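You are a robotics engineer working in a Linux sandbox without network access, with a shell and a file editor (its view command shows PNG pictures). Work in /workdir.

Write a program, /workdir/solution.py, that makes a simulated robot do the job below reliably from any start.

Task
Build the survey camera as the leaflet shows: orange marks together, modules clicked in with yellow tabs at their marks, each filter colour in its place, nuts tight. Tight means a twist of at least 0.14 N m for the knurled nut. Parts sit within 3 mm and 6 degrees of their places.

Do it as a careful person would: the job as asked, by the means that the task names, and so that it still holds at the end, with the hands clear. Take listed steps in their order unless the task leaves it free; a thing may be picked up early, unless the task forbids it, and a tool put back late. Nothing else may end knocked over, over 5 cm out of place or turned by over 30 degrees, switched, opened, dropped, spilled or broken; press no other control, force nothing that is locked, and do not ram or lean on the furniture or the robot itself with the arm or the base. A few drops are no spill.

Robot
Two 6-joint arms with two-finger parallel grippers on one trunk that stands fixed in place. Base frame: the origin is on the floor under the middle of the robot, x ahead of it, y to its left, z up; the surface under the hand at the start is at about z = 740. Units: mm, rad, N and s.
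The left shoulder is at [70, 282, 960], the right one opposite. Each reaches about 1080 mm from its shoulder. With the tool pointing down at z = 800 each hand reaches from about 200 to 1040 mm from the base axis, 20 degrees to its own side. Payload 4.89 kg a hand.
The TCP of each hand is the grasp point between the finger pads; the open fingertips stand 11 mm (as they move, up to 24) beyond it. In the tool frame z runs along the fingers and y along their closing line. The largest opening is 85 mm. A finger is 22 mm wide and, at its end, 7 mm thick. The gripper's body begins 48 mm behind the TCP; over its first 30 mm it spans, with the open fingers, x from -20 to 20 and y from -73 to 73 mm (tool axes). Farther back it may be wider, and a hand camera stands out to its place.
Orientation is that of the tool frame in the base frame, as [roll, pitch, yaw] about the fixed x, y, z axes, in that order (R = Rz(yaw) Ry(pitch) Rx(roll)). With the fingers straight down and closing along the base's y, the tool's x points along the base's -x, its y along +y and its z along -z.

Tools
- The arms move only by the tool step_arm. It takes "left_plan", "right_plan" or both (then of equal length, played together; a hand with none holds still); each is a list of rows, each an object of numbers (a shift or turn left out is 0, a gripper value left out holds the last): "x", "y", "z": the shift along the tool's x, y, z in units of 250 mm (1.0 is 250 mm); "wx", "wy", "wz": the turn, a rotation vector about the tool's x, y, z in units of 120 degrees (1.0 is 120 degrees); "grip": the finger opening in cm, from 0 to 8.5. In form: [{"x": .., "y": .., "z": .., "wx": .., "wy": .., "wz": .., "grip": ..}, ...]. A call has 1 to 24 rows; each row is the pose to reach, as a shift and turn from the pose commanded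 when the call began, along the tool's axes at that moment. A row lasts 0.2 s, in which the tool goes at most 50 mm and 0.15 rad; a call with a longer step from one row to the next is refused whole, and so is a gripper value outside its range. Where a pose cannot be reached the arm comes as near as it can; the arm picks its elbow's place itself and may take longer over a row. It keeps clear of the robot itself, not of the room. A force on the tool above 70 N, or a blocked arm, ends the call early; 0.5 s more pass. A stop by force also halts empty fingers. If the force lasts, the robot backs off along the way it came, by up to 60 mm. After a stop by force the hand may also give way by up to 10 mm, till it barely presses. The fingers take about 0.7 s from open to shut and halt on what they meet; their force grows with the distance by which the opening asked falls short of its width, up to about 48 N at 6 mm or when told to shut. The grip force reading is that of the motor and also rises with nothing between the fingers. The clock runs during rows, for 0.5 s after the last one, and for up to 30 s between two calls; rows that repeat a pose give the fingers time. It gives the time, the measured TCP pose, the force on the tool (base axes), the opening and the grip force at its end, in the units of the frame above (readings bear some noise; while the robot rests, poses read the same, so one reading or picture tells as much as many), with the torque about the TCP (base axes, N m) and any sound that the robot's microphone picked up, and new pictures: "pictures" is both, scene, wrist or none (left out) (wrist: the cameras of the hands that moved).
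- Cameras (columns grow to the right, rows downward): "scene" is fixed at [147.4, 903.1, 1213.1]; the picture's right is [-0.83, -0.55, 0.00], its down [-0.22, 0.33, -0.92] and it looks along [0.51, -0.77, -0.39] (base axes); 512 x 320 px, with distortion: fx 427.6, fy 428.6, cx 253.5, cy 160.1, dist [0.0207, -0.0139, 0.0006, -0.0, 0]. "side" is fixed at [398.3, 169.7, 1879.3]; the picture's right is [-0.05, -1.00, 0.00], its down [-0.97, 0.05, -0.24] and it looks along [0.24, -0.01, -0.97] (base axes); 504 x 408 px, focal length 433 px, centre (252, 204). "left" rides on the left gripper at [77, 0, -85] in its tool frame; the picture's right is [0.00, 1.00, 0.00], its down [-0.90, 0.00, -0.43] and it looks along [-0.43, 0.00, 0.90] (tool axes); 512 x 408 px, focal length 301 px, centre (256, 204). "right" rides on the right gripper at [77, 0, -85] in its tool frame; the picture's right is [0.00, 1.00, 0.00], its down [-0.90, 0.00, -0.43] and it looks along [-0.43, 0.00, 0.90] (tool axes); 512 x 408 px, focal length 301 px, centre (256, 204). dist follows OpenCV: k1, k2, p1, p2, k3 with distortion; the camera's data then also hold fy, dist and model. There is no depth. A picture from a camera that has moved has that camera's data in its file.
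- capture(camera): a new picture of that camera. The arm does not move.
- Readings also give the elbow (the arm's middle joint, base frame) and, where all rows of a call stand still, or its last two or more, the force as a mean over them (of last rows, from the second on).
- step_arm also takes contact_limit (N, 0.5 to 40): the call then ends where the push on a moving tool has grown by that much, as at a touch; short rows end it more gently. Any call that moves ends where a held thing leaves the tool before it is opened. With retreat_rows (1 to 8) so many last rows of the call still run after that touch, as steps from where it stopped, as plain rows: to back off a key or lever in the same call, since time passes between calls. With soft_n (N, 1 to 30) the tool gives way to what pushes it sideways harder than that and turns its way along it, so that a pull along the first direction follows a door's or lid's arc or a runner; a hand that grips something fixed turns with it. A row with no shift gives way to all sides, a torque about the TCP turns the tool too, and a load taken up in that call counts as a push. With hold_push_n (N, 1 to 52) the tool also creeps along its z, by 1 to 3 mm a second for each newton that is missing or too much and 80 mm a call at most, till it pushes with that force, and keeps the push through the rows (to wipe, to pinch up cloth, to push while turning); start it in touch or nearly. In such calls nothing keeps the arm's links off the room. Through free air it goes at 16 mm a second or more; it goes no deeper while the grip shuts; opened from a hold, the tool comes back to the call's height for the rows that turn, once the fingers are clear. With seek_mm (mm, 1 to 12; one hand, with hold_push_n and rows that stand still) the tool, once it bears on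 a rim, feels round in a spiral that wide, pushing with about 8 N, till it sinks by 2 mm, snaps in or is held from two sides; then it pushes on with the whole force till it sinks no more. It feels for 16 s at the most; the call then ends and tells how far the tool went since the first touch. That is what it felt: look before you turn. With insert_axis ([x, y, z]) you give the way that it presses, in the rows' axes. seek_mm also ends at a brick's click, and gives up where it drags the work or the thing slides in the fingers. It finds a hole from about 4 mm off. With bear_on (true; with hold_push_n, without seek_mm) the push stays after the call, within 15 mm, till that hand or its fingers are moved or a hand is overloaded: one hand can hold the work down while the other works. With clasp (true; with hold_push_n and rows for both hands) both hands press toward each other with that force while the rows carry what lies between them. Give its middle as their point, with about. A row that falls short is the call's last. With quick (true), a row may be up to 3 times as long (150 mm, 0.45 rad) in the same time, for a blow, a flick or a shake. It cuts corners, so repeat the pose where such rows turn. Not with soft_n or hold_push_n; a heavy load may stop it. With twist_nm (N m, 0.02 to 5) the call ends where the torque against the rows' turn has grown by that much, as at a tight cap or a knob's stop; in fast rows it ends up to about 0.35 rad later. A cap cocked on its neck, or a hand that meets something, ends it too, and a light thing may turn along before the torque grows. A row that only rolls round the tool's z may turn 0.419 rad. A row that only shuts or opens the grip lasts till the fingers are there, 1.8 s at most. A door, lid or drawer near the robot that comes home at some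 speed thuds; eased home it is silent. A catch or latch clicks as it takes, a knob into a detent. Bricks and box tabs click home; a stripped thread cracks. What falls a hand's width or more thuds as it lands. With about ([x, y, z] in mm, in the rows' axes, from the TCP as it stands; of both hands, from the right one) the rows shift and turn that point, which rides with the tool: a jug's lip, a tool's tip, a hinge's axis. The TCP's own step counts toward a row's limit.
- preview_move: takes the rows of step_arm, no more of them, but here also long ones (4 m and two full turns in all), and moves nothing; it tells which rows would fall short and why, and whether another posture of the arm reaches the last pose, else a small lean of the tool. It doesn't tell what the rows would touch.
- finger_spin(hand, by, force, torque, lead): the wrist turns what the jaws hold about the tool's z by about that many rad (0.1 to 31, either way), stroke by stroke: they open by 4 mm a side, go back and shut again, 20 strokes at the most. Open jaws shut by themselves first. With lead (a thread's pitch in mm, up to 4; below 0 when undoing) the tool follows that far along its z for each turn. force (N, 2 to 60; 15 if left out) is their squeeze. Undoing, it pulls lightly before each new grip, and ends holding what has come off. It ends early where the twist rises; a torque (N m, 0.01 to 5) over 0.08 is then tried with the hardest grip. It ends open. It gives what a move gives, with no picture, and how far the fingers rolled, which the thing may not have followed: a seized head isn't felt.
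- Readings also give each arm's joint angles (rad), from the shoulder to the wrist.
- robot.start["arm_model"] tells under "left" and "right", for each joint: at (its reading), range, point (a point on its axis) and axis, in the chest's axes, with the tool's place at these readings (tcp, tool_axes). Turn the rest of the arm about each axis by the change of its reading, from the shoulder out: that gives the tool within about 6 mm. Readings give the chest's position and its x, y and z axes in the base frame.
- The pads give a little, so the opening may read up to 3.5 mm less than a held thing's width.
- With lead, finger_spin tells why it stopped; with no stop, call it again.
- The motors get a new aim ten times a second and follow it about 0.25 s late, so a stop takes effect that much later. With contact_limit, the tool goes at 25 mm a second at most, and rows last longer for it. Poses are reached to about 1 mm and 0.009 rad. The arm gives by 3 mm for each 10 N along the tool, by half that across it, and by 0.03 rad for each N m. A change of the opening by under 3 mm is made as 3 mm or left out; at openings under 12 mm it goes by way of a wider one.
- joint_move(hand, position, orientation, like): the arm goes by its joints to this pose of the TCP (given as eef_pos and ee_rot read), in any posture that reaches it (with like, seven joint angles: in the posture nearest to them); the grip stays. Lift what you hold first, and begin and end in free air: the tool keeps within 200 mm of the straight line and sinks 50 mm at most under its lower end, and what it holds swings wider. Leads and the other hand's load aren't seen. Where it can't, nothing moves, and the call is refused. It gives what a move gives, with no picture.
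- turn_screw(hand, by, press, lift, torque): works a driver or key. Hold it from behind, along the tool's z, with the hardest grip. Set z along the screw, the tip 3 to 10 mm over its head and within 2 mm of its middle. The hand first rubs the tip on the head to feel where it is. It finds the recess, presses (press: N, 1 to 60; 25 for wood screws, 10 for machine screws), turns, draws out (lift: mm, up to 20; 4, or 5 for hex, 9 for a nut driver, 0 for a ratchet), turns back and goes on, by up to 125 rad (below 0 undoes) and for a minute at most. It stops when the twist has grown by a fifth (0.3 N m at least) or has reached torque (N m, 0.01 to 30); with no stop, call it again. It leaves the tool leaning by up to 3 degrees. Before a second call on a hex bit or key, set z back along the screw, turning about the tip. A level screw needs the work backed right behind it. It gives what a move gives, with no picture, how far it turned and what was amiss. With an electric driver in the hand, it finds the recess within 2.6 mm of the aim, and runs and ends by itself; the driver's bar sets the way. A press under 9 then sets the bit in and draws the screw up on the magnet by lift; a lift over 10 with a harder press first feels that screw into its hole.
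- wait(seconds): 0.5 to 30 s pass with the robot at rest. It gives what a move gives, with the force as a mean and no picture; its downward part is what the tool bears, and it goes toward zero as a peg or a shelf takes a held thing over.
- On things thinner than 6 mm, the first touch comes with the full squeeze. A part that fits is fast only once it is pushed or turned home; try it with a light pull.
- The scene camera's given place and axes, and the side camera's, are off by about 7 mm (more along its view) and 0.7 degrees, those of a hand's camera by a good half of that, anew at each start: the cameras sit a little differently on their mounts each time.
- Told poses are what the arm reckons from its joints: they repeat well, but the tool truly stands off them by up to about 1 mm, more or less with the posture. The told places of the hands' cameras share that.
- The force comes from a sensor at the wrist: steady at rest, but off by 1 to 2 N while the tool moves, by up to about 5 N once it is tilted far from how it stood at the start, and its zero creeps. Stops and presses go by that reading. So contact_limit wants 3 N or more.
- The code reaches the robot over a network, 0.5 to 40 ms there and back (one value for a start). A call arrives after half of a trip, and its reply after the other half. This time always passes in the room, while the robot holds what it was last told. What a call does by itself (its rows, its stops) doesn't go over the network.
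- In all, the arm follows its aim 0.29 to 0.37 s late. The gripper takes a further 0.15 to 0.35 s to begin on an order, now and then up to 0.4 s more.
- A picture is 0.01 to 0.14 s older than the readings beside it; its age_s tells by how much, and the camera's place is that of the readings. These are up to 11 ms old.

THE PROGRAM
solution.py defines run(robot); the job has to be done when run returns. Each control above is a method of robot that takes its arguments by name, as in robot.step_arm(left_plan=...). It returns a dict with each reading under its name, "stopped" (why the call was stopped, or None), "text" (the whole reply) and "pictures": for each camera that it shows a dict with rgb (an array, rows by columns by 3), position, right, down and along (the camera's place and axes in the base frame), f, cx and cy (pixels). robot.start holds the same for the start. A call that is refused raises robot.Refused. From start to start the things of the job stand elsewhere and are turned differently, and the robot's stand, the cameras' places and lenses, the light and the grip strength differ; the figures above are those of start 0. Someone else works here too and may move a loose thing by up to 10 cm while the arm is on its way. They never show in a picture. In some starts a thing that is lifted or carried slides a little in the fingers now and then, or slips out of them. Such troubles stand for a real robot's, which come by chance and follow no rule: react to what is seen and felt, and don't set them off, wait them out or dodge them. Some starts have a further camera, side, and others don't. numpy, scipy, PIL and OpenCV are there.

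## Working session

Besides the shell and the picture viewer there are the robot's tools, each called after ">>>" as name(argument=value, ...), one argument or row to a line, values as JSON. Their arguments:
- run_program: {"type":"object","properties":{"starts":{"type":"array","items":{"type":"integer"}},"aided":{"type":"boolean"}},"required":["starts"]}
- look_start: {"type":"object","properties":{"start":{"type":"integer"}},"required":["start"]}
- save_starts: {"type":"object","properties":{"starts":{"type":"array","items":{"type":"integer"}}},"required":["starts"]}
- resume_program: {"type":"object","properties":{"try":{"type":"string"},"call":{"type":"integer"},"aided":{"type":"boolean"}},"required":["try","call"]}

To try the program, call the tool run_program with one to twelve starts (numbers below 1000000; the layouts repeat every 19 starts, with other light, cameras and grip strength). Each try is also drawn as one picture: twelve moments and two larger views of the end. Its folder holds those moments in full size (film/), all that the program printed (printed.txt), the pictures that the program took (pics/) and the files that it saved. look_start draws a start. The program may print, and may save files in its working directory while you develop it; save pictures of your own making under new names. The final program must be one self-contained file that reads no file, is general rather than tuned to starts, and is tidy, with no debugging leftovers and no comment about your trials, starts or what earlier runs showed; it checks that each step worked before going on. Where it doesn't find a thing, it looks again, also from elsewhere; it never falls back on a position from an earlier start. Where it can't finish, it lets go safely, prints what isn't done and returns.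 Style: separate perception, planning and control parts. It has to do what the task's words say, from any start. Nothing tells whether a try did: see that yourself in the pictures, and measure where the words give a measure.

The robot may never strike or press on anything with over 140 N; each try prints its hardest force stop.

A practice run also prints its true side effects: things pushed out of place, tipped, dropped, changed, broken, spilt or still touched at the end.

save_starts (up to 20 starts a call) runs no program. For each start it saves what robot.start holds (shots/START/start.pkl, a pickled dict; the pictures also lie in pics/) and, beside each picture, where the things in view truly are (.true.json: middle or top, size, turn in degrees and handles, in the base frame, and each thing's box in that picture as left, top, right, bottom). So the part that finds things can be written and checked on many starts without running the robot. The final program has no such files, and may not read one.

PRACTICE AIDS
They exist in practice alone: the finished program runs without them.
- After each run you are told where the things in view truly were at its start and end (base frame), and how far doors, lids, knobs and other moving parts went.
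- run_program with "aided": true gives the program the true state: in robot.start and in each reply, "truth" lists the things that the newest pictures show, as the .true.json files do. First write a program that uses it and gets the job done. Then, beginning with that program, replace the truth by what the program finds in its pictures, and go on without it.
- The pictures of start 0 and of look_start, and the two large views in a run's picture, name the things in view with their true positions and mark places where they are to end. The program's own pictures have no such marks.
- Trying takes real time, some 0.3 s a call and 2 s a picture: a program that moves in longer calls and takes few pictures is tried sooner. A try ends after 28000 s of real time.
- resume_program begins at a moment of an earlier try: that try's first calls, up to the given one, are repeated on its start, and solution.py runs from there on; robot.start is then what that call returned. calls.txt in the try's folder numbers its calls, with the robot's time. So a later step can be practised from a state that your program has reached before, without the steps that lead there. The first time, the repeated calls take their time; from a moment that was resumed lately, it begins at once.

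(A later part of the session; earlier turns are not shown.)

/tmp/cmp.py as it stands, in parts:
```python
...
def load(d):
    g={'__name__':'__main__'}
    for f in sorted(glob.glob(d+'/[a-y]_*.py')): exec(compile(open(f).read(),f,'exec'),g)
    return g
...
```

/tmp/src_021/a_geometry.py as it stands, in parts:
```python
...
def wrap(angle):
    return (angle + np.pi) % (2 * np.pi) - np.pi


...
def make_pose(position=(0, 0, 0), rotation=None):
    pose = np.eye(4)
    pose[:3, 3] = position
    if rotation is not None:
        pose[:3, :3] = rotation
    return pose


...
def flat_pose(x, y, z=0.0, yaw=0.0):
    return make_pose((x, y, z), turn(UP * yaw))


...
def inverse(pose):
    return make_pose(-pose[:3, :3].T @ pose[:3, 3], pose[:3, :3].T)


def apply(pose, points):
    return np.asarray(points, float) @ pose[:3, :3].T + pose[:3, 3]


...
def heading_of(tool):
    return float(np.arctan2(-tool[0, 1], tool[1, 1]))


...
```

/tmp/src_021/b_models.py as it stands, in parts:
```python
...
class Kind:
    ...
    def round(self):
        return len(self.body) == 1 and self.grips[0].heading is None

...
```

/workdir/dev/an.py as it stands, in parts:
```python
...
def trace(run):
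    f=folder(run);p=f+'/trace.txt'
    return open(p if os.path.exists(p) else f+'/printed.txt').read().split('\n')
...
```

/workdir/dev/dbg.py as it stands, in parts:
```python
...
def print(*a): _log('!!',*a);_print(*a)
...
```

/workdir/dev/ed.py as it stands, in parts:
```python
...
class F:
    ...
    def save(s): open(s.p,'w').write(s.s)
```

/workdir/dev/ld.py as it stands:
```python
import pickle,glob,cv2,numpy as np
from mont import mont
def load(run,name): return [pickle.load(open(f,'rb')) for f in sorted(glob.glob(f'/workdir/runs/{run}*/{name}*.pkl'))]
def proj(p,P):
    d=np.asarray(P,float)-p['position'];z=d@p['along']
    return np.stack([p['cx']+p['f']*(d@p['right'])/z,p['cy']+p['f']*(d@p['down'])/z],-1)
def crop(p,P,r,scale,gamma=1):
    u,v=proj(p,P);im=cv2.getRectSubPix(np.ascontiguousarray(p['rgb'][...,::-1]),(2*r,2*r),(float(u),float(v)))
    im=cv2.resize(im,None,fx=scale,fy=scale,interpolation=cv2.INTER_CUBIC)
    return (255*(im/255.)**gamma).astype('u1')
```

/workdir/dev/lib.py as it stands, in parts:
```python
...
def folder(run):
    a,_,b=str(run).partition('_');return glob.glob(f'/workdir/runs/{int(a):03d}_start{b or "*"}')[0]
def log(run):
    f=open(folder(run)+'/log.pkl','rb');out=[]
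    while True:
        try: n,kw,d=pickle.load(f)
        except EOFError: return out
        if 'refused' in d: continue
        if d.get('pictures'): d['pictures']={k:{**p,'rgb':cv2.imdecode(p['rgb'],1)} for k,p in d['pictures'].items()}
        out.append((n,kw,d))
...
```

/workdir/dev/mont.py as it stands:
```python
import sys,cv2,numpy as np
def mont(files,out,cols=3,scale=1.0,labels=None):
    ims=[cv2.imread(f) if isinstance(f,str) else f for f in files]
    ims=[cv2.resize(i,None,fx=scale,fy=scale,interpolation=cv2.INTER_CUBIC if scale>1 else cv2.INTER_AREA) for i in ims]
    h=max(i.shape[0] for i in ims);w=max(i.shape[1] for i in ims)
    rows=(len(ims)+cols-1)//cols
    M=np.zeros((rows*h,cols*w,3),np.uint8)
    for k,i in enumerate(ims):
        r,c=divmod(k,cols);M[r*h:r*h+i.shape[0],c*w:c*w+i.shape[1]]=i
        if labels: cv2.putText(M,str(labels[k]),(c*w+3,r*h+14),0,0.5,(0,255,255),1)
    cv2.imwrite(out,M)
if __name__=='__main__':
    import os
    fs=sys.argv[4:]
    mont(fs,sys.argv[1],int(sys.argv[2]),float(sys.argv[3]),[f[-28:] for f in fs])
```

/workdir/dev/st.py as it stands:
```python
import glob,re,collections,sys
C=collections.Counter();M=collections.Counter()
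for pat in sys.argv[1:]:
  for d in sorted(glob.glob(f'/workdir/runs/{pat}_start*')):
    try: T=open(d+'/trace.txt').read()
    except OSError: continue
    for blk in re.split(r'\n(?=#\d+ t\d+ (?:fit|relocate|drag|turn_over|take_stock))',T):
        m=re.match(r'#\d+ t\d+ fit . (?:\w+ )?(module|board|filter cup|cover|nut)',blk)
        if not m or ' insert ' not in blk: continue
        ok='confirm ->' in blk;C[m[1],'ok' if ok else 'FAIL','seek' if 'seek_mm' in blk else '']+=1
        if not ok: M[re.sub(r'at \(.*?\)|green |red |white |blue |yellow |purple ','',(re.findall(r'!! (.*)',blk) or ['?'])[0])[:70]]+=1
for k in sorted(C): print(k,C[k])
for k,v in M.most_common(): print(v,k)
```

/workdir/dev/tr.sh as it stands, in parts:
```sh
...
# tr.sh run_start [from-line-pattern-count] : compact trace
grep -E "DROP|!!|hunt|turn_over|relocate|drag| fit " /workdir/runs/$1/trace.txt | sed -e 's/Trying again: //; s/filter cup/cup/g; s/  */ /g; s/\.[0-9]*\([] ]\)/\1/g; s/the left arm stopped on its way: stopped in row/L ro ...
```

>>> run_program(
  starts=[65,66,67,68,69,70,71,72,73,74,75,76],
  aided=true,
)

```text
start 65: the program ran to its end; ended at 1462 s after 532 calls; force stops 0; side effects: none; picture: runs/021_start65/film.png
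truly, at the start (base frame, mm): camera chassis middle [953.0, -49.0, 763.0], turned 97.0 degrees; sensor board middle [913.0, 185.0, 755.0], turned -94.0 degrees; filter cup middle [767.0, -177.0, 752.0], turned -174.0 degrees; filter cup middle [835.0, -518.0, 752.0], turned -65.0 degrees; filter cup middle [854.0, -130.0, 752.0], turned 98.0 degrees; filter cup middle [749.0, -331.0, 760.0], turned 153.0 degrees; filter cup middle [777.0, -95.0, 752.0], turned 15.0 degrees; filter cup middle [666.0, -248.0, 752.0], turned 177.0 degrees; camera cover middle [906.0, -325.0, 766.0], turned -88.0 degrees; sensor module middle [746.0, 283.0, 758.0], turned -18.0 degrees; sensor module middle [788.0, 206.0, 758.0], turned 64.0 degrees; sensor module middle [820.0, 84.0, 758.0], turned 59.0 degrees; sensor module middle [706.0, 380.0, 750.0], turned 25.0 degrees; sensor module middle [647.0, 163.0, 750.0], turned 33.0 degrees; sensor module middle [709.0, 92.0, 758.0], turned -13.0 degrees; knurled nut middle [705.0, -3.0, 746.0], turned -102.0 degrees
truly, at the end (base frame, mm): camera chassis middle [792.0, -44.0, 763.0], turned 95.0 degrees; sensor board middle [792.0, -43.0, 755.0], turned 95.0 degrees; filter cup middle [822.0, -87.0, 766.0], turned 56.0 degrees; filter cup middle [773.0, -91.0, 766.0], turned 1.0 degrees; filter cup middle [818.0, -42.0, 766.0], turned 88.0 degrees; filter cup middle [768.0, -46.0, 766.0], turned -156.0 degrees; filter cup middle [813.0, 5.0, 766.0], turned 49.0 degrees; filter cup middle [763.0, 0.0, 766.0], turned 137.0 degrees; camera cover middle [793.0, -43.0, 771.0], turned 95.0 degrees; sensor module middle [813.0, 5.0, 760.0], turned 95.0 degrees; sensor module middle [772.0, -91.0, 760.0], turned 95.0 degrees; sensor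 module middle [817.0, -41.0, 760.0], turned 96.0 degrees; sensor module middle [763.0, 0.0, 760.0], turned 96.0 degrees; sensor module middle [767.0, -46.0, 760.0], turned 96.0 degrees; sensor module middle [821.0, -87.0, 760.0], turned 95.0 degrees; knurled nut middle [827.0, 31.0, 783.0], turned -84.0 degrees
DONE 18 [] 1462.4

start 66: the program ran to its end; ended at 1524 s after 529 calls; force stops 0; side effects: none; picture: runs/021_start66/film.png
truly, at the start (base frame, mm): camera chassis middle [900.0, -70.0, 763.0], turned -2.0 degrees; sensor board middle [913.0, 185.0, 755.0], turned -94.0 degrees; filter cup middle [665.0, -211.0, 752.0], turned -35.0 degrees; filter cup middle [747.0, -398.0, 760.0], turned -143.0 degrees; filter cup middle [653.0, -281.0, 752.0], turned 12.0 degrees; filter cup middle [769.0, -517.0, 752.0], turned 135.0 degrees; filter cup middle [737.0, -329.0, 760.0], turned -124.0 degrees; filter cup middle [651.0, -397.0, 752.0], turned 139.0 degrees; camera cover middle [906.0, -325.0, 766.0], turned -88.0 degrees; sensor module middle [879.0, 351.0, 750.0], turned -152.0 degrees; sensor module middle [788.0, 171.0, 758.0], turned 173.0 degrees; sensor module middle [822.0, 111.0, 758.0], turned -120.0 degrees; sensor module middle [644.0, 256.0, 750.0], turned -174.0 degrees; sensor module middle [748.0, 235.0, 758.0], turned -122.0 degrees; sensor module middle [723.0, 84.0, 758.0], turned -70.0 degrees; knurled nut middle [731.0, -81.0, 746.0], turned -97.0 degrees
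truly, at the end (base frame, mm): camera chassis middle [780.0, -63.0, 763.0], turned -8.0 degrees; sensor board middle [780.0, -62.0, 755.0], turned -8.0 degrees; filter cup middle [732.0, -80.0, 766.0], turned 2.0 degrees; filter cup middle [739.0, -31.0, 766.0], turned -136.0 degrees; filter cup middle [778.0, -87.0, 766.0], turned 19.0 degrees; filter cup middle [783.0, -39.0, 766.0], turned 131.0 degrees; filter cup middle [823.0, -93.0, 766.0], turned -177.0 degrees; filter cup middle [830.0, -43.0, 766.0], turned 175.0 degrees; camera cover middle [780.0, -63.0, 771.0], turned -8.0 degrees; sensor module middle [776.0, -87.0, 760.0], turned -9.0 degrees; sensor module middle [829.0, -44.0, 760.0], turned -8.0 degrees; sensor module middle [738.0, -31.0, 760.0], turned -8.0 degrees; sensor module middle [731.0, -81.0, 760.0], turned -8.0 degrees; sensor module middle [784.0, -38.0, 760.0], turned -8.0 degrees; sensor module middle [822.0, -94.0, 760.0], turned -8.0 degrees; knurled nut middle [715.0, -12.0, 783.0], turned -47.0 degrees
DONE 18 [] 1523.9

start 67: the program ran to its end; ended at 1334 s after 488 calls; force stops 0; side effects: none; picture: runs/021_start67/film.png
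truly, at the start (base frame, mm): camera chassis middle [759.0, 93.0, 763.0], turned -80.0 degrees; sensor board middle [773.0, 373.0, 755.0], turned -95.0 degrees; filter cup middle [642.0, 127.0, 752.0], turned 53.0 degrees; filter cup middle [502.0, -182.0, 752.0], turned 142.0 degrees; filter cup middle [650.0, -1.0, 752.0], turned -45.0 degrees; filter cup middle [571.0, -89.0, 760.0], turned 119.0 degrees; filter cup middle [572.0, 19.0, 752.0], turned -51.0 degrees; filter cup middle [604.0, -356.0, 752.0], turned 34.0 degrees; camera cover middle [670.0, -207.0, 766.0], turned 15.0 degrees; sensor module middle [625.0, 444.0, 758.0], turned 92.0 degrees; sensor module middle [670.0, 391.0, 758.0], turned 171.0 degrees; sensor module middle [679.0, 347.0, 758.0], turned -4.0 degrees; sensor module middle [582.0, 461.0, 758.0], turned 8.0 degrees; sensor module middle [574.0, 369.0, 758.0], turned -34.0 degrees; sensor module middle [567.0, 311.0, 758.0], turned 16.0 degrees; knurled nut middle [605.0, 205.0, 746.0], turned -53.0 degrees
truly, at the end (base frame, mm): camera chassis middle [761.0, 92.0, 763.0], turned -81.0 degrees; sensor board middle [761.0, 92.0, 755.0], turned -81.0 degrees; filter cup middle [730.0, 132.0, 766.0], turned 32.0 degrees; filter cup middle [779.0, 140.0, 766.0], turned -149.0 degrees; filter cup middle [736.0, 88.0, 766.0], turned -45.0 degrees; filter cup middle [786.0, 95.0, 766.0], turned 173.0 degrees; filter cup middle [744.0, 43.0, 766.0], turned -27.0 degrees; filter cup middle [793.0, 50.0, 766.0], turned -2.0 degrees; camera cover middle [761.0, 92.0, 771.0], turned -81.0 degrees; sensor module middle [729.0, 134.0, 760.0], turned -83.0 degrees; sensor module middle [793.0, 50.0, 760.0], turned -80.0 degrees; sensor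 module middle [786.0, 96.0, 760.0], turned -82.0 degrees; sensor module middle [779.0, 141.0, 760.0], turned -81.0 degrees; sensor module middle [737.0, 88.0, 760.0], turned -81.0 degrees; sensor module middle [744.0, 43.0, 760.0], turned -80.0 degrees; knurled nut middle [790.0, 168.0, 783.0], turned 17.0 degrees
DONE 18 [] 1333.8

start 68: the program ran to its end; ended at 1506 s after 505 calls; force stops 0; side effects: none; picture: runs/021_start68/film.png
truly, at the start (base frame, mm): camera chassis middle [774.0, 27.0, 763.0], turned -31.0 degrees; sensor board middle [825.0, 280.0, 755.0], turned -91.0 degrees; filter cup middle [727.0, -155.0, 760.0], turned -73.0 degrees; filter cup middle [646.0, -370.0, 752.0], turned 82.0 degrees; filter cup middle [552.0, -280.0, 752.0], turned 158.0 degrees; filter cup middle [556.0, -209.0, 752.0], turned -4.0 degrees; filter cup middle [649.0, -226.0, 760.0], turned -165.0 degrees; filter cup middle [700.0, -279.0, 760.0], turned 104.0 degrees; camera cover middle [821.0, -212.0, 766.0], turned -87.0 degrees; sensor module middle [718.0, 368.0, 758.0], turned -64.0 degrees; sensor module middle [695.0, 298.0, 758.0], turned 52.0 degrees; sensor module middle [739.0, 205.0, 758.0], turned 9.0 degrees; sensor module middle [690.0, 448.0, 750.0], turned 158.0 degrees; sensor module middle [564.0, 273.0, 750.0], turned -73.0 degrees; sensor module middle [626.0, 170.0, 758.0], turned 150.0 degrees; knurled nut middle [618.0, 109.0, 746.0], turned -95.0 degrees
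truly, at the end (base frame, mm): camera chassis middle [773.0, 31.0, 763.0], turned -32.0 degrees; sensor board middle [773.0, 31.0, 755.0], turned -32.0 degrees; filter cup middle [722.0, 34.0, 766.0], turned -75.0 degrees; filter cup middle [748.0, 76.0, 766.0], turned -115.0 degrees; filter cup middle [761.0, 10.0, 766.0], turned 172.0 degrees; filter cup middle [786.0, 51.0, 766.0], turned 26.0 degrees; filter cup middle [799.0, -14.0, 766.0], turned -152.0 degrees; filter cup middle [825.0, 28.0, 766.0], turned 127.0 degrees; camera cover middle [774.0, 30.0, 771.0], turned -32.0 degrees; sensor module middle [799.0, -15.0, 760.0], turned -32.0 degrees; sensor module middle [747.0, 76.0, 760.0], turned -33.0 degrees; sensor module middle [825.0, 28.0, 760.0], turned -33.0 degrees; sensor module middle [786.0, 52.0, 760.0], turned -32.0 degrees; sensor module middle [721.0, 34.0, 760.0], turned -32.0 degrees; sensor module middle [760.0, 10.0, 760.0], turned -33.0 degrees; knurled nut middle [855.0, 28.0, 783.0], turned -70.0 degrees
Trying again: the module slipped from the fingers.
DONE 18 [] 1506.2

start 69: the program ran to its end; ended at 1569 s after 541 calls; force stops 0; side effects: none; picture: runs/021_start69/film.png
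truly, at the start (base frame, mm): camera chassis middle [763.0, -55.0, 763.0], turned 142.0 degrees; sensor board middle [806.0, 178.0, 755.0], turned -87.0 degrees; filter cup middle [531.0, -116.0, 752.0], turned -66.0 degrees; filter cup middle [858.0, -183.0, 752.0], turned 174.0 degrees; filter cup middle [491.0, -55.0, 752.0], turned 31.0 degrees; filter cup middle [510.0, -216.0, 752.0], turned 124.0 degrees; filter cup middle [628.0, -99.0, 752.0], turned 87.0 degrees; filter cup middle [679.0, -303.0, 760.0], turned -94.0 degrees; camera cover middle [797.0, -351.0, 766.0], turned -86.0 degrees; sensor module middle [688.0, 260.0, 758.0], turned -73.0 degrees; sensor module middle [667.0, 201.0, 758.0], turned 148.0 degrees; sensor module middle [661.0, 149.0, 758.0], turned 179.0 degrees; sensor module middle [598.0, 289.0, 758.0], turned 168.0 degrees; sensor module middle [615.0, 214.0, 758.0], turned -6.0 degrees; sensor module middle [570.0, 47.0, 750.0], turned 26.0 degrees; knurled nut middle [640.0, -41.0, 746.0], turned -83.0 degrees
truly, at the end (base frame, mm): camera chassis middle [759.0, -63.0, 763.0], turned 140.0 degrees; sensor board middle [760.0, -63.0, 755.0], turned 140.0 degrees; filter cup middle [812.0, -72.0, 766.0], turned -74.0 degrees; filter cup middle [780.0, -111.0, 766.0], turned -91.0 degrees; filter cup middle [777.0, -44.0, 766.0], turned 6.0 degrees; filter cup middle [745.0, -82.0, 766.0], turned 127.0 degrees; filter cup middle [742.0, -15.0, 766.0], turned 77.0 degrees; filter cup middle [710.0, -53.0, 766.0], turned -90.0 degrees; camera cover middle [760.0, -63.0, 771.0], turned 140.0 degrees; sensor module middle [741.0, -14.0, 760.0], turned 141.0 degrees; sensor module middle [779.0, -112.0, 760.0], turned 139.0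 degrees; sensor module middle [744.0, -82.0, 760.0], turned 140.0 degrees; sensor module middle [709.0, -52.0, 760.0], turned 140.0 degrees; sensor module middle [811.0, -73.0, 760.0], turned 139.0 degrees; sensor module middle [776.0, -44.0, 760.0], turned 138.0 degrees; knurled nut middle [679.0, -49.0, 783.0], turned -61.0 degrees
Trying again: the module at (-46, 25) did not go in.
Trying again: the module at (-46, -25) did not go in.
Trying again: the fingers did not close on the nut.
Trying again: the nut lies otherwise than planned.
DONE 18 [] 1568.9

start 70: the program ran to its end; ended at 1463 s after 527 calls; force stops 0; side effects: none; picture: runs/021_start70/film.png
truly, at the start (base frame, mm): camera chassis middle [895.0, -30.0, 763.0], turned -38.0 degrees; sensor board middle [913.0, 194.0, 755.0], turned -171.0 degrees; filter cup middle [791.0, -288.0, 760.0], turned 101.0 degrees; filter cup middle [805.0, -223.0, 760.0], turned -43.0 degrees; filter cup middle [680.0, -86.0, 752.0], turned -71.0 degrees; filter cup middle [797.0, -356.0, 760.0], turned -2.0 degrees; filter cup middle [651.0, -270.0, 752.0], turned 59.0 degrees; filter cup middle [915.0, -437.0, 752.0], turned 166.0 degrees; camera cover middle [906.0, -275.0, 766.0], turned -88.0 degrees; sensor module middle [774.0, 320.0, 758.0], turned 7.0 degrees; sensor module middle [776.0, 247.0, 758.0], turned -125.0 degrees; sensor module middle [803.0, 165.0, 758.0], turned -30.0 degrees; sensor module middle [752.0, 400.0, 750.0], turned 161.0 degrees; sensor module middle [664.0, 264.0, 750.0], turned -114.0 degrees; sensor module middle [649.0, 191.0, 750.0], turned -166.0 degrees; knurled nut middle [761.0, 46.0, 746.0], turned -49.0 degrees
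truly, at the end (base frame, mm): camera chassis middle [774.0, 2.0, 763.0], turned -39.0 degrees; sensor board middle [775.0, 2.0, 755.0], turned -38.0 degrees; filter cup middle [724.0, 10.0, 766.0], turned 110.0 degrees; filter cup middle [754.0, 50.0, 766.0], turned 54.0 degrees; filter cup middle [760.0, -18.0, 766.0], turned -79.0 degrees; filter cup middle [791.0, 21.0, 766.0], turned -1.0 degrees; filter cup middle [796.0, -46.0, 766.0], turned 155.0 degrees; filter cup middle [827.0, -7.0, 766.0], turned 173.0 degrees; camera cover middle [775.0, 2.0, 771.0], turned -39.0 degrees; sensor module middle [723.0, 11.0, 760.0], turned -39.0 degrees; sensor module middle [754.0, 50.0, 760.0], turned -38.0 degrees; sensor module middle [826.0, -7.0, 760.0], turned -38.0 degrees; sensor module middle [759.0, -18.0, 760.0], turned -39.0 degrees; sensor module middle [795.0, -46.0, 760.0], turned -38.0 degrees; sensor module middle [790.0, 22.0, 760.0], turned -38.0 degrees; knurled nut middle [856.0, -10.0, 783.0], turned 101.0 degrees
DONE 18 [] 1462.6

start 71: the program ran to its end; ended at 1557 s after 550 calls; force stops 0; side effects: none; picture: runs/021_start71/film.png
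truly, at the start (base frame, mm): camera chassis middle [938.0, 61.0, 763.0], turned -175.0 degrees; sensor board middle [966.0, 251.0, 755.0], turned 68.0 degrees; filter cup middle [705.0, -190.0, 752.0], turned -107.0 degrees; filter cup middle [705.0, -286.0, 752.0], turned 7.0 degrees; filter cup middle [741.0, 42.0, 752.0], turned 0.0 degrees; filter cup middle [817.0, -314.0, 760.0], turned 12.0 degrees; filter cup middle [921.0, -407.0, 752.0], turned 21.0 degrees; filter cup middle [722.0, -401.0, 752.0], turned -61.0 degrees; camera cover middle [910.0, -194.0, 766.0], turned 13.0 degrees; sensor module middle [864.0, 444.0, 750.0], turned -146.0 degrees; sensor module middle [837.0, 293.0, 758.0], turned 80.0 degrees; sensor module middle [823.0, 212.0, 758.0], turned 1.0 degrees; sensor module middle [788.0, 453.0, 750.0], turned 62.0 degrees; sensor module middle [695.0, 300.0, 750.0], turned 97.0 degrees; sensor module middle [760.0, 120.0, 750.0], turned 59.0 degrees; knurled nut middle [700.0, 92.0, 746.0], turned 102.0 degrees
truly, at the end (base frame, mm): camera chassis middle [789.0, 0.0, 763.0], turned -177.0 degrees; sensor board middle [789.0, 0.0, 755.0], turned -177.0 degrees; filter cup middle [835.0, 27.0, 766.0], turned -74.0 degrees; filter cup middle [837.0, -22.0, 766.0], turned 11.0 degrees; filter cup middle [789.0, 25.0, 766.0], turned -27.0 degrees; filter cup middle [792.0, -25.0, 766.0], turned 107.0 degrees; filter cup middle [743.0, 23.0, 766.0], turned -5.0 degrees; filter cup middle [746.0, -28.0, 766.0], turned -42.0 degrees; camera cover middle [789.0, -1.0, 771.0], turned -177.0 degrees; sensor module middle [745.0, -28.0, 760.0], turned -176.0 degrees; sensor module middle [791.0, -25.0, 760.0], turned -177.0 degrees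; sensor module middle [788.0, 25.0, 760.0], turned -176.0 degrees; sensor module middle [834.0, 28.0, 760.0], turned -177.0 degrees; sensor module middle [836.0, -22.0, 760.0], turned -175.0 degrees; sensor module middle [742.0, 22.0, 760.0], turned -177.0 degrees; knurled nut middle [720.0, -45.0, 783.0], turned 148.0 degrees
DONE 18 [] 1556.6

start 72: the program ran to its end; ended at 1367 s after 491 calls; force stops 0; side effects: none; picture: runs/021_start72/film.png
truly, at the start (base frame, mm): camera chassis middle [724.0, -37.0, 763.0], turned -90.0 degrees; sensor board middle [745.0, 219.0, 755.0], turned -92.0 degrees; filter cup middle [514.0, -266.0, 752.0], turned 133.0 degrees; filter cup middle [632.0, -101.0, 752.0], turned -72.0 degrees; filter cup middle [825.0, 2.0, 752.0], turned -116.0 degrees; filter cup middle [613.0, -466.0, 752.0], turned 116.0 degrees; filter cup middle [584.0, -313.0, 760.0], turned 102.0 degrees; filter cup middle [641.0, -206.0, 760.0], turned 95.0 degrees; camera cover middle [756.0, -275.0, 766.0], turned -88.0 degrees; sensor module middle [637.0, 385.0, 750.0], turned 145.0 degrees; sensor module middle [656.0, 218.0, 758.0], turned -55.0 degrees; sensor module middle [699.0, 117.0, 758.0], turned 128.0 degrees; sensor module middle [536.0, 305.0, 758.0], turned 1.0 degrees; sensor module middle [637.0, 265.0, 758.0], turned -96.0 degrees; sensor module middle [554.0, 147.0, 758.0], turned 78.0 degrees; knurled nut middle [611.0, 50.0, 746.0], turned -140.0 degrees
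truly, at the end (base frame, mm): camera chassis middle [727.0, -33.0, 763.0], turned -90.0 degrees; sensor board middle [728.0, -33.0, 755.0], turned -89.0 degrees; filter cup middle [703.0, 12.0, 766.0], turned 89.0 degrees; filter cup middle [753.0, 12.0, 766.0], turned -41.0 degrees; filter cup middle [704.0, -33.0, 766.0], turned -145.0 degrees; filter cup middle [753.0, -34.0, 766.0], turned 176.0 degrees; filter cup middle [703.0, -80.0, 766.0], turned 159.0 degrees; filter cup middle [753.0, -80.0, 766.0], turned 96.0 degrees; camera cover middle [728.0, -32.0, 771.0], turned -90.0 degrees; sensor module middle [702.0, 12.0, 760.0], turned -88.0 degrees; sensor module middle [753.0, -33.0, 760.0], turned -90.0 degrees; sensor module middle [703.0, -33.0, 760.0], turned -89.0 degrees; sensor module middle [703.0, -79.0, 760.0], turned -90.0 degrees; sensor module middle [752.0, 13.0, 760.0], turned -89.0 degrees; sensor module middle [753.0, -79.0, 760.0], turned -89.0 degrees; knurled nut middle [686.0, 38.0, 783.0], turned -69.0 degrees
DONE 18 [] 1367.0

start 73: the program ran to its end; ended at 1744 s after 603 calls; force stops 0; side effects: none; picture: runs/021_start73/film.png
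truly, at the start (base frame, mm): camera chassis middle [858.0, -77.0, 763.0], turned 110.0 degrees; sensor board middle [861.0, 142.0, 755.0], turned -99.0 degrees; filter cup middle [601.0, -434.0, 752.0], turned -114.0 degrees; filter cup middle [728.0, -480.0, 752.0], turned 171.0 degrees; filter cup middle [677.0, -252.0, 760.0], turned -126.0 degrees; filter cup middle [730.0, -402.0, 760.0], turned 10.0 degrees; filter cup middle [720.0, -309.0, 760.0], turned 113.0 degrees; filter cup middle [736.0, -29.0, 752.0], turned -27.0 degrees; camera cover middle [856.0, -325.0, 766.0], turned -88.0 degrees; sensor module middle [753.0, 255.0, 758.0], turned -70.0 degrees; sensor module middle [753.0, 185.0, 758.0], turned -105.0 degrees; sensor module middle [677.0, -26.0, 750.0], turned -80.0 degrees; sensor module middle [660.0, 351.0, 750.0], turned 152.0 degrees; sensor module middle [614.0, 197.0, 750.0], turned -132.0 degrees; sensor module middle [598.0, 43.0, 750.0], turned 6.0 degrees; knurled nut middle [594.0, -108.0, 746.0], turned -6.0 degrees
truly, at the end (base frame, mm): camera chassis middle [790.0, -39.0, 763.0], turned 110.0 degrees; sensor board middle [790.0, -39.0, 755.0], turned 110.0 degrees; filter cup middle [828.0, -74.0, 766.0], turned -126.0 degrees; filter cup middle [783.0, -90.0, 766.0], turned -49.0 degrees; filter cup middle [814.0, -31.0, 766.0], turned -151.0 degrees; filter cup middle [768.0, -48.0, 766.0], turned 1.0 degrees; filter cup middle [799.0, 12.0, 766.0], turned 177.0 degrees; filter cup middle [752.0, -5.0, 766.0], turned -19.0 degrees; camera cover middle [790.0, -39.0, 771.0], turned 110.0 degrees; sensor module middle [814.0, -30.0, 760.0], turned 111.0 degrees; sensor module middle [751.0, -4.0, 760.0], turned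 109.0 degrees; sensor module middle [830.0, -74.0, 760.0], turned 110.0 degrees; sensor module middle [783.0, -91.0, 760.0], turned 110.0 degrees; sensor module middle [798.0, 13.0, 760.0], turned 111.0 degrees; sensor module middle [767.0, -48.0, 760.0], turned 110.0 degrees; knurled nut middle [727.0, 14.0, 783.0], turned 108.0 degrees
Trying again: the board slipped from the fingers.
Trying again: the module at (-46, -25) did not go in.
DONE 18 [] 1743.8

start 74: the program ran to its end; ended at 1591 s after 534 calls; force stops 0; side effects: none; picture: runs/021_start74/film.png
truly, at the start (base frame, mm): camera chassis middle [801.0, -30.0, 763.0], turned -1.0 degrees; sensor board middle [910.0, 141.0, 755.0], turned 88.0 degrees; filter cup middle [938.0, -123.0, 752.0], turned 113.0 degrees; filter cup middle [631.0, -316.0, 752.0], turned 106.0 degrees; filter cup middle [831.0, -142.0, 752.0], turned 5.0 degrees; filter cup middle [607.0, -221.0, 752.0], turned -62.0 degrees; filter cup middle [698.0, -330.0, 760.0], turned -91.0 degrees; filter cup middle [768.0, -505.0, 752.0], turned -42.0 degrees; camera cover middle [871.0, -303.0, 766.0], turned -87.0 degrees; sensor module middle [788.0, 383.0, 750.0], turned -128.0 degrees; sensor module middle [794.0, 206.0, 758.0], turned 164.0 degrees; sensor module middle [783.0, 158.0, 758.0], turned 68.0 degrees; sensor module middle [764.0, 251.0, 758.0], turned 147.0 degrees; sensor module middle [603.0, 202.0, 750.0], turned 144.0 degrees; sensor module middle [583.0, 43.0, 750.0], turned 91.0 degrees; knurled nut middle [633.0, -93.0, 746.0], turned -104.0 degrees
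truly, at the end (base frame, mm): camera chassis middle [779.0, -30.0, 763.0], turned -9.0 degrees; sensor board middle [779.0, -30.0, 755.0], turned -10.0 degrees; filter cup middle [731.0, -47.0, 766.0], turned 133.0 degrees; filter cup middle [739.0, 2.0, 766.0], turned 95.0 degrees; filter cup middle [776.0, -54.0, 766.0], turned -49.0 degrees; filter cup middle [784.0, -7.0, 766.0], turned -27.0 degrees; filter cup middle [821.0, -62.0, 766.0], turned -145.0 degrees; filter cup middle [829.0, -13.0, 766.0], turned -14.0 degrees; camera cover middle [780.0, -31.0, 771.0], turned -9.0 degrees; sensor module middle [775.0, -55.0, 760.0], turned -10.0 degrees; sensor module middle [730.0, -47.0, 760.0], turned -11.0 degrees; sensor module middle [738.0, 2.0, 760.0], turned -10.0 degrees; sensor module middle [829.0, -13.0, 760.0], turned -9.0 degrees; sensor module middle [820.0, -63.0, 760.0], turned -10.0 degrees; sensor module middle [783.0, -6.0, 760.0], turned -10.0 degrees; knurled nut middle [702.0, -59.0, 783.0], turned -53.0 degrees
DONE 18 [] 1590.5

start 75: the program ran to its end; ended at 1621 s after 592 calls; force stops 0; side effects: none; picture: runs/021_start75/film.png
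truly, at the start (base frame, mm): camera chassis middle [861.0, 87.0, 763.0], turned 144.0 degrees; sensor board middle [880.0, 332.0, 755.0], turned -92.0 degrees; filter cup middle [613.0, -64.0, 752.0], turned 84.0 degrees; filter cup middle [611.0, -172.0, 752.0], turned 7.0 degrees; filter cup middle [722.0, 115.0, 752.0], turned -58.0 degrees; filter cup middle [727.0, -248.0, 760.0], turned 134.0 degrees; filter cup middle [680.0, 12.0, 752.0], turned 142.0 degrees; filter cup middle [842.0, -355.0, 752.0], turned -80.0 degrees; camera cover middle [856.0, -175.0, 766.0], turned -88.0 degrees; sensor module middle [737.0, 532.0, 750.0], turned -130.0 degrees; sensor module middle [795.0, 331.0, 758.0], turned 40.0 degrees; sensor module middle [795.0, 233.0, 758.0], turned 69.0 degrees; sensor module middle [685.0, 375.0, 758.0], turned 117.0 degrees; sensor module middle [600.0, 303.0, 750.0], turned -142.0 degrees; sensor module middle [704.0, 257.0, 758.0], turned -48.0 degrees; knurled nut middle [660.0, 148.0, 746.0], turned 169.0 degrees
truly, at the end (base frame, mm): camera chassis middle [775.0, 59.0, 763.0], turned 145.0 degrees; sensor board middle [774.0, 59.0, 755.0], turned 145.0 degrees; filter cup middle [827.0, 52.0, 766.0], turned 79.0 degrees; filter cup middle [797.0, 12.0, 766.0], turned 106.0 degrees; filter cup middle [790.0, 79.0, 766.0], turned -91.0 degrees; filter cup middle [760.0, 39.0, 766.0], turned 136.0 degrees; filter cup middle [750.0, 105.0, 766.0], turned 94.0 degrees; filter cup middle [723.0, 65.0, 766.0], turned -71.0 degrees; camera cover middle [775.0, 58.0, 771.0], turned 145.0 degrees; sensor module middle [789.0, 79.0, 760.0], turned 145.0 degrees; sensor module middle [760.0, 38.0, 760.0], turned 144.0 degrees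; sensor module middle [751.0, 106.0, 760.0], turned 144.0 degrees; sensor module middle [797.0, 12.0, 760.0], turned 145.0 degrees; sensor module middle [826.0, 53.0, 760.0], turned 146.0 degrees; sensor module middle [722.0, 65.0, 760.0], turned 145.0 degrees; knurled nut middle [856.0, 52.0, 783.0], turned -180.0 degrees
Trying again: the module at (0, -25) did not go in.
Trying again: the module at (0, -25) did not go in.
Trying again: the red filter cup slipped from the fingers.
DONE 18 [] 1621.4

start 76: the program ran to its end; ended at 1448 s after 505 calls; force stops 0; side effects: none; picture: runs/021_start76/film.png
truly, at the start (base frame, mm): camera chassis middle [784.0, 125.0, 763.0], turned 170.0 degrees; sensor board middle [816.0, 364.0, 755.0], turned 75.0 degrees; filter cup middle [572.0, 38.0, 752.0], turned -8.0 degrees; filter cup middle [775.0, -384.0, 752.0], turned 143.0 degrees; filter cup middle [563.0, -130.0, 752.0], turned 75.0 degrees; filter cup middle [803.0, -76.0, 760.0], turned 170.0 degrees; filter cup middle [558.0, 125.0, 752.0], turned -120.0 degrees; filter cup middle [891.0, 8.0, 752.0], turned -91.0 degrees; camera cover middle [770.0, -214.0, 766.0], turned -10.0 degrees; sensor module middle [666.0, 429.0, 758.0], turned 168.0 degrees; sensor module middle [703.0, 335.0, 758.0], turned -105.0 degrees; sensor module middle [703.0, 265.0, 758.0], turned -30.0 degrees; sensor module middle [695.0, 567.0, 750.0], turned 143.0 degrees; sensor module middle [550.0, 366.0, 750.0], turned 128.0 degrees; sensor module middle [609.0, 318.0, 758.0], turned 118.0 degrees; knurled nut middle [604.0, 179.0, 746.0], turned 145.0 degrees
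truly, at the end (base frame, mm): camera chassis middle [761.0, 42.0, 763.0], turned 169.0 degrees; sensor board middle [761.0, 43.0, 755.0], turned 169.0 degrees; filter cup middle [812.0, 58.0, 766.0], turned 10.0 degrees; filter cup middle [803.0, 9.0, 766.0], turned 103.0 degrees; filter cup middle [767.0, 67.0, 766.0], turned 78.0 degrees; filter cup middle [758.0, 19.0, 766.0], turned 143.0 degrees; filter cup middle [722.0, 77.0, 766.0], turned -117.0 degrees; filter cup middle [712.0, 28.0, 766.0], turned -72.0 degrees; camera cover middle [762.0, 43.0, 771.0], turned 169.0 degrees; sensor module middle [721.0, 76.0, 760.0], turned 169.0 degrees; sensor module middle [802.0, 9.0, 760.0], turned 171.0 degrees; sensor module middle [811.0, 58.0, 760.0], turned 167.0 degrees; sensor module middle [756.0, 18.0, 760.0], turned 169.0 degrees; sensor module middle [711.0, 27.0, 760.0], turned 168.0 degrees; sensor module middle [766.0, 67.0, 760.0], turned 168.0 degrees; knurled nut middle [823.0, -12.0, 783.0], turned -145.0 degrees
Trying again: the fingers did not close on the module.
Trying again: the module lies otherwise than planned.
DONE 18 [] 1447.7
```

```bash
cd /workdir/dev; cat > fin.py <<'E'
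from lib import *
import re
for d in sorted(glob.glob(f'/workdir/runs/{sys.argv[1]}_start*')):
    f=open(d+'/log.pkl','rb');T=[];F=0
    while True:
        try: n,kw,r=pickle.load(f)
        except EOFError: break
        if r.get('truth'): T.append(r['truth'])
        F=max([F]+[np.linalg.norm(r[h+'_force']) for h in('left','right') if h+'_force' in r])
    t=T[-1];ch=[x for x in t if 'chassis' in x['name'] and abs(x['centre'][1])<400][0];C=flat_pose(*ch['centre'][:2],0,np.radians(ch['yaw']))
    nuts=[(apply(inverse(C),x['centre']).round(1).tolist(),x['tilt']) for x in t if 'nut' in x['name']]
    tw=re.findall(r'wrench -> .* ([\d.]+)\n',open(d+'/trace.txt').read())
    print(d[-2:],[(int(round(a[0])),int(round(a[1])),a[2],b) for a,b in nuts],[round(float(x),2) for x in tw],round(F))
E
python3 fin.py 021; python3 st.py 021; for s in 69 73 75; do echo == $s; grep -B9 "did not go in" ../runs/021_start$s/trace.txt | sed -e 's/Trying again: //; s/filter cup/cup/g; s/  */ /g' | cut -c1-140 | grep -v "(4.0,)"; done
```

```text
65 [(72, -41, 783.0, 0)] [0.17, 0.2, 0.22, 0.22, 0.21] 40
66 [(-72, 42, 783.0, 0)] [0.19, 0.2, 0.17, 0.25, 0.21, 0.23] 41
67 [(-70, 40, 783.0, 0)] [0.2, 0.22, 0.21, 0.21, 0.25] 37
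68 [(71, 41, 783.0, 0)] [0.19, 0.27, 0.21, 0.24, 0.22] 38
69 [(70, 41, 783.0, 0)] [0.21, 0.2, 0.3, 0.2, 0.23] 39
70 [(71, 42, 783.0, 0)] [0.21, 0.17, 0.22, 0.21, 0.21] 39
71 [(71, 41, 783.0, 0)] [0.14, 0.27, 0.2, 0.2, 0.22] 39
72 [(-71, -41, 783.0, 0)] [0.19, 0.25, 0.23, 0.24, 0.26] 39
73 [(71, 41, 783.0, 0)] [0.23, 0.2, 0.23, 0.08, 0.25] 38
74 [(-72, -41, 783.0, 0)] [0.2, 0.23, 0.19, 0.41, 0.23] 38
75 [(-70, -41, 783.0, 0)] [0.21, 0.22, 0.22, 0.21] 38
76 [(-71, 41, 783.0, 0)] [0.22, 0.23, 0.22, 0.26] 38
('board', 'FAIL', '') 1
('board', 'ok', '') 12
('cover', 'ok', '') 11
('cover', 'ok', 'seek') 1
('filter cup', 'ok', '') 72
('module', 'FAIL', 'seek') 5
('module', 'ok', '') 59
('module', 'ok', 'seek') 13
('nut', 'ok', '') 27
('nut', 'ok', 'seek') 21
5 Trying again: the module  did not go in.
1 Trying again: the board slipped from the fingers.
== 69
#58 t104 fit L module [688.89 258.69 748.98 -72.28] -> module at (-46, 25) cost 46 tilt 0 w14.0 slants 0 0 gaps 27.0 27.0
#60 sight -> module [688.73 258.26 748.98 -73.09] d0.5 s0.93 m0.41
#67 close_on -> grip -> gap 13.9
#70 sight -> chassis [762.25 -57.75 740.98 141.54] d0.3 s0.75 m0.66
#70 t125 insert seat z 751.0
#75 press -> (10.0,) {} z 756.2 F [-1.5, 2.5, 11.7] M [-0.05, 0.1, 0.01] gap 13.9 None
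#77 press -> (10.0,) {'seek_mm': 4} z 756.0 F [0.1, 5.6, 7.2] M [-0.04, -0.01, 0.01] gap 13.9 None
!! the module at (-46, 25) did not go in.
--
#148 t272 fit R module [569.99 45.49 740.98 24.86] -> module at (-46, -25) cost 44 tilt 0 w14.0 slants 0 0 gaps 27.0 27.0
#150 sight -> module [570.09 47.37 740.98 28.1 ] d1.9 s0.87 m0.45
#155 close_on -> grip -> gap 13.9
#158 sight -> chassis [763.51 -57.59 740.98 140.16] d0.5 s0.76 m0.50
#158 t291 insert seat z 751.0
#170 press -> (10.0,) {} z 754.8 F [-2.1, -0.9, 11.3] M [-0.01, 0.2, 0.01] gap 13.9 None
#172 press -> (10.0,) {'seek_mm': 4} z 754.9 F [1.0, 5.6, 6.2] M [0.07, 0.07, 0.0] gap 13.9 None
!! the module at (-46, -25) did not go in.
== 73
#207 t434 fit L module [754.04 255.08 748.33 -69.01] -> module at (-46, -25) cost 67 tilt 6 w14.0 slants 6 6 gaps 27.0 21.0
#210 sight -> module [754.29 255.28 748.33 -71.07] d0.3 s0.95 m0.46
#214 close_on -> grip -> gap 14.0
#218 sight -> chassis [792.09 -41.11 740.33 111.84] d0.1 s0.73 m0.64
#218 t457 insert seat z 750.3
#222 press -> (10.0,) {} z 757.8 F [-3.1, 2.3, 11.8] M [-0.06, -0.03, 0.01] gap 14.0 None
#224 press -> (10.0,) {'seek_mm': 4} z 755.0 F [2.3, -6.9, 7.4] M [-0.21, -0.1, -0.02] gap 14.0 None
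!! the module at (-46, -25) did not go in.
== 75
#170 t304 fit L module [ 738.69 532.54 740.76 -128.25] -> module at (0, -25) cost 15 tilt 0 w14.0 slants 0 0 gaps 27.0 27.0
#172 sight -> module [ 738.15 532.6 740.76 -132.26] d0.5 s0.91 m0.48
#177 close_on -> grip -> gap 13.9
#180 sight -> chassis [774.66 55.43 740.76 143.45] d0.2 s0.80 m0.56
#180 t323 insert seat z 750.8
#185 press -> (10.0,) {} z 754.7 F [-3.3, 1.5, 11.8] M [-0.04, -0.02, 0.0] gap 13.9 None
#187 press -> (10.0,) {'seek_mm': 4} z 754.7 F [0.9, 6.8, 7.3] M [0.16, -0.1, 0.01] gap 13.9 None
!! the module at (0, -25) did not go in.
--
#196 t368 fit L module [795.79 231.82 748.76 66.54] -> module at (0, -25) cost 29 tilt 0 w14.0 slants 0 0 gaps 27.0 27.0
#198 sight -> module [795.36 232.88 748.76 70.24] d1.1 s0.92 m0.74
#202 close_on -> grip -> gap 13.9
#205 sight -> chassis [775.38 53.96 740.76 143.53] d0.3 s0.79 m0.49
#205 t383 insert seat z 750.8
#214 press -> (10.0,) {} z 754.4 F [-2.8, 1.6, 11.1] M [-0.01, 0.04, 0.01] gap 13.9 None
#216 press -> (10.0,) {'seek_mm': 4} z 754.4 F [2.7, -2.9, 6.8] M [-0.06, -0.11, 0.0] gap 13.9 None
!! the module at (0, -25) did not go in.
```

```bash
cd /workdir/dev; cat > t27.py <<'E'
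from lib import *
import re
rows=[]
for d in sorted(glob.glob('/workdir/runs/021_start*')+glob.glob('/workdir/runs/020_start*')):
    f=open(d+'/log.pkl','rb');L=[]
    while True:
        try: n,kw,r=pickle.load(f)
        except EOFError: break
        if 'refused' not in r: r.pop('pictures',None);L.append((n,kw,r))
    T=open(d+'/trace.txt').read()
    for blk in re.split(r'\n(?=#\d+ t\d+ (?:fit|relocate|drag|turn_over|take_stock))',T):
        m=re.match(r'#\d+ t\d+ fit (.) module .*? at \((-?\d+), (-?\d+)\)',blk);p=re.search(r'#(\d+) +press',blk)
        if not m or not p: continue
        h='left' if m[1]=='L' else 'right';k=int(p[1])-2;r=L[k][2]
        tool=make_pose(r[h+'_eef_pos'],Rotation.from_euler('xyz',r[h+'_ee_rot']).as_matrix())
        tr=r.get('truth') or [];b=[t for t in tr if 'board' in t['name'] and abs(t['centre'][1])<400];ms=[t for t in tr if 'module' in t['name'] and t['centre'][2]>763 and np.linalg.norm(np.array(t['centre'])-tool[:3,3])<40]
        cs=[t for t in tr if 'chassis' in t['name'] and abs(t['centre'][1])<400]
        if not b or not ms or not cs: continue
        B=flat_pose(*b[0]['centre'][:2],0,np.radians(b[0]['yaw']));sock=apply(B,(int(m[2]),int(m[3]),0))[:2]
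        s=re.findall(r'sight -> chassis \[(.*?)\]',blk)[0].split();E=flat_pose(float(s[0]),float(s[1]),0,np.radians(float(s[3])));est=apply(E,(int(m[2]),int(m[3]),0))[:2]
        c=np.array(ms[0]['centre'][:2]);R=tool[:2,:2];tip=apply(tool,(0,0,24))[:2]
        rows.append((m[1]=='L',('seek_mm' in blk)+('confirm ->' not in blk),*(c-sock),*((c-sock)@R),*((est-sock)@R),*((c-tip)@R),np.degrees(heading_of(tool)),ms[0]['yaw']-b[0]['yaw'],int(d[-2:]),*(est-sock),*(c-tip)))
r=np.array(rows,float);np.save('/tmp/t27.npy',r);print(len(r))
for name,m in(('all',r[:,0]>-1),('L',r[:,0]==1),('R',r[:,0]==0),('direct',r[:,1]==0),('seek',r[:,1]>0)):
    print(name,m.sum(),'miss base',r[m,2:4].mean(0).round(2),r[m,2:4].std(0).round(2),'tool',r[m,4:6].mean(0).round(2),r[m,4:6].std(0).round(2),'| est-true tool',r[m,6:8].mean(0).round(2),r[m,6:8].std(0).round(2),'| module-tip',r[m,8:10].mean(0).round(2),r[m,8:10].std(0).round(2),'yaw',wrap(np.radians(r[m,11])).std().round(3))
print(r[r[:,1]>0][:,[12,0,1,2,3,4,5,10,11]].round(1))
E
python3 t27.py
```

```text
138
all 138 miss base [-0.04 -0.09] [0.82 0.89] tool [ 0.12 -0.  ] [0.97 0.71] | est-true tool [0.05 0.11] [0.78 0.68] | module-tip [-0.01 -0.07] [0.78 0.52] yaw 0.015
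L 110 miss base [-0.04 -0.02] [0.88 0.92] tool [0.12 0.01] [1.02 0.74] | est-true tool [0.04 0.08] [0.8  0.69] | module-tip [-0.02 -0.04] [0.78 0.53] yaw 0.014
R 28 miss base [-0.08 -0.35] [0.48 0.75] tool [ 0.16 -0.04] [0.74 0.59] | est-true tool [0.08 0.23] [0.7  0.63] | module-tip [ 0.06 -0.2 ] [0.74 0.46] yaw 0.016
direct 114 miss base [-0.09 -0.04] [0.68 0.74] tool [0.09 0.07] [0.76 0.65] | est-true tool [0.04 0.17] [0.76 0.66] | module-tip [-0.03 -0.08] [0.73 0.53] yaw 0.015
seek 24 miss base [ 0.19 -0.33] [1.26 1.38] tool [ 0.31 -0.33] [1.63 0.89] | est-true tool [ 0.1  -0.18] [0.88 0.74] | module-tip [ 0.09 -0.05] [0.95 0.47] yaw 0.013
[[  56.     1.     1.     0.3    1.6    1.5   -0.7 -126.9    0. ]
 [  57.     1.     1.     1.     1.6    1.8    0.7 -100.     0. ]
 [  57.     1.     1.     1.6    2.6    2.9    1.1 -100.3    0. ]
 [  61.     1.     1.     1.     1.1   -0.7   -1.2  105.9    1. ]
 [  64.     0.     2.     0.8   -0.9    0.7   -1.    77.3   -1. ]
 [  64.     1.     1.    -2.2   -0.9   -1.3   -2.  -101.6    1. ]
 [  65.     1.     1.    -2.2   -0.7    2.3   -0.4    7.3    0. ]
 [  66.     1.     1.     0.1   -2.     2.    -0.2   87.9    0. ]
 [  66.     1.     1.     0.2   -1.4   -1.4    0.2  -92.1   -1. ]
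 [  66.     1.     1.    -1.1   -2.    -2.    -1.1  -91.8   -1. ]
 [  67.     1.     1.     0.6   -1.7   -0.3   -1.7    9.8    0. ]
 [  69.     1.     2.    -0.9    0.    -0.5   -0.7 -128.7   -1. ]
 [  69.     0.     2.    -0.3   -0.6    0.6   -0.1   50.5    0. ]
 [  69.     1.     1.    -0.4   -1.9    1.7   -0.9   48.5   -2. ]
 [  69.     1.     1.     0.3   -2.    -1.3    1.6 -131.     1. ]
 [  71.     1.     1.    -1.     0.9   -1.     0.9   94.8    1. ]
 [  73.     1.     1.     1.8    1.     2.1   -0.3 -159.     0. ]
 [  73.     1.     2.     2.6    0.3    2.5    0.7 -157.8    0. ]
 [  73.     1.     1.     2.2    1.     2.4   -0.1 -158.6    1. ]
 [  74.     1.     1.    -1.    -2.    -2.    -1.   -90.4    0. ]
 [  74.     1.     1.     0.    -1.    -1.     0.   -90.4    0. ]
 [  75.     1.     2.     1.     1.     1.4    0.2 -126.5    1. ]
 [  75.     1.     2.     1.3   -0.2   -0.6   -1.2   53.9    0. ]
 [  76.     1.     1.    -1.2   -1.9   -2.1   -0.8 -101.7    0. ]]
```

```bash
cd /workdir/dev; grep -l -i crack ../runs/*/calls.txt ../runs/*/trace.txt 2>/dev/null | head; grep -h "wrench" ../runs/021_start74/trace.txt ../runs/021_start73/trace.txt | cut -c1-170; n=$(grep wrench ../runs/021_start74/trace.txt | sed -n 4p | cut -d' ' -f1 | tr -d '#'); python3 - $n <<'E'
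from lib import *
n=int(sys.argv[1]);f=open(folder('21_74')+'/log.pkl','rb');i=-1
while i<n+1:
    nm,kw,r=pickle.load(f)
    if 'refused' in r: continue
    i+=1
    if i>n-12:
        h='left' if 'left_plan' in kw or kw.get('hand')=='left' else 'right';rows=kw.get(h+'_plan')
        print(i,nm,{k:v for k,v in kw.items() if 'plan' not in k},rows and round(rows[-1]['wz']*2.094,3),r[h+'_eef_pos'],round(r[h+'_ee_rot'][2],3),r[h+'_force'],r[h+'_moment'],r[h+'_finger_gap'],r.get('heard'),(r['stopped'] or '')[:60])
E
```

```text
#413   wrench -> (0.2, 12.0) {} z 778.2 F [-1.9, 1.8, 10.6] M [0.0, 0.11, 0.19] gap 16.3  0.20020646029574984
#451   wrench -> (0.2, 12.0) {} z 779.5 F [-2.0, 0.6, 10.4] M [0.1, -0.02, 0.21] gap 16.3  0.22964861845140913
#491   wrench -> (0.2, 12.0) {} z 778.5 F [-5.0, -2.2, 11.4] M [-0.1, -0.04, 0.11] gap 17.2  0.1907436784598303
#497   wrench -> (0.2, 16.0) {} z 774.2 F [-3.1, -1.8, 14.3] M [-0.07, 0.03, 0.43] gap 16.3  0.4117905540109986
#530   wrench -> (0.2, 12.0) {} z 779.0 F [-3.1, -1.1, 12.3] M [-0.05, 0.02, 0.23] gap 16.8  0.23139952603289676
#489   wrench -> (0.2, 12.0) {} z 779.0 F [-3.5, -0.3, 14.0] M [-0.13, 0.01, 0.22] gap 16.4  0.23071947037765447
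#522   wrench -> (0.2, 12.0) {} z 779.5 F [-3.7, -0.7, 11.7] M [-0.18, -0.06, 0.19] gap 16.8  0.20034800879633557
#554   wrench -> (0.2, 12.0) {} z 779.0 F [-5.7, -0.6, 11.3] M [-0.24, -0.09, 0.22] gap 16.8  0.23136548536531915
#589   wrench -> (0.2, 12.0) {} z 777.0 F [-3.5, 0.7, 11.7] M [0.13, 0.11, -0.06] gap 16.4  0.07962041507930248
#599   wrench -> (0.2, 16.0) {} z 773.3 F [-4.0, -2.4, 14.2] M [0.07, 0.06, 0.22] gap 16.0  0.2508738593302882
486 step_arm {'hold_push_n': 12.0} 0.1 [713.3, 25.3, 806.4] -1.027 [-4.2, -1.8, 11.5] [-0.06, -0.09, 0.1] 17.2 None 
487 step_arm {'hold_push_n': 12.0} 0.1 [713.2, 25.2, 806.4] -1.127 [-4.2, -1.0, 11.6] [-0.17, -0.01, 0.17] 17.2 None 
488 step_arm {'hold_push_n': 12.0} 0.042 [713.1, 25.2, 806.4] -1.167 [-3.3, -1.4, 11.2] [-0.11, 0.09, 0.18] 17.2 None 
489 step_arm {'hold_push_n': 12.0} 0.04 [713.0, 25.1, 806.2] -1.206 [-5.0, -2.2, 11.8] [-0.08, -0.05, 0.17] 17.2 None 
490 step_arm {'hold_push_n': 12.0} 0.043 [713.0, 25.1, 806.0] -1.246 [-5.2, -2.9, 14.0] [-0.01, -0.04, 0.19] 17.2 None 
491 step_arm {'hold_push_n': 12.0} 0.04 [712.8, 25.1, 805.8] -1.29 [-5.0, -2.2, 11.4] [-0.1, -0.04, 0.11] 17.2 None 
492 step_arm {} 0.0 [712.8, 25.1, 805.8] -1.29 [-1.2, -0.1, 0.0] [0.0, -0.18, 0.0] 30.4 None 
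493 step_arm {} -0.36 [713.6, 24.8, 800.8] -0.935 [-0.2, -0.9, 2.6] [0.01, -0.09, 0.01] 30.4 None 
494 step_arm {} 0.0 [713.5, 24.8, 800.8] -0.935 [0.0, -0.8, 2.7] [-0.01, -0.1, 0.02] 30.4 None 
495 step_arm {} 0.0 [713.6, 24.7, 801.5] -0.934 [-0.8, -0.6, 3.6] [0.11, -0.24, 0.04] 16.3 None 
496 step_arm {'hold_push_n': 16.0} 0.0 [713.6, 24.7, 801.5] -0.932 [-3.7, -2.9, 15.9] [0.03, 0.02, 0.04] 16.3 None 
497 step_arm {'hold_push_n': 16.0} 0.1 [713.6, 24.5, 801.5] -1.019 [-3.1, -1.8, 14.3] [-0.07, 0.03, 0.43] 16.3 None 
498 step_arm {} 0.0 [713.6, 24.5, 801.4] -1.019 [-0.9, 0.1, -0.2] [-0.01, -0.14, -0.01] 29.9 None 
```

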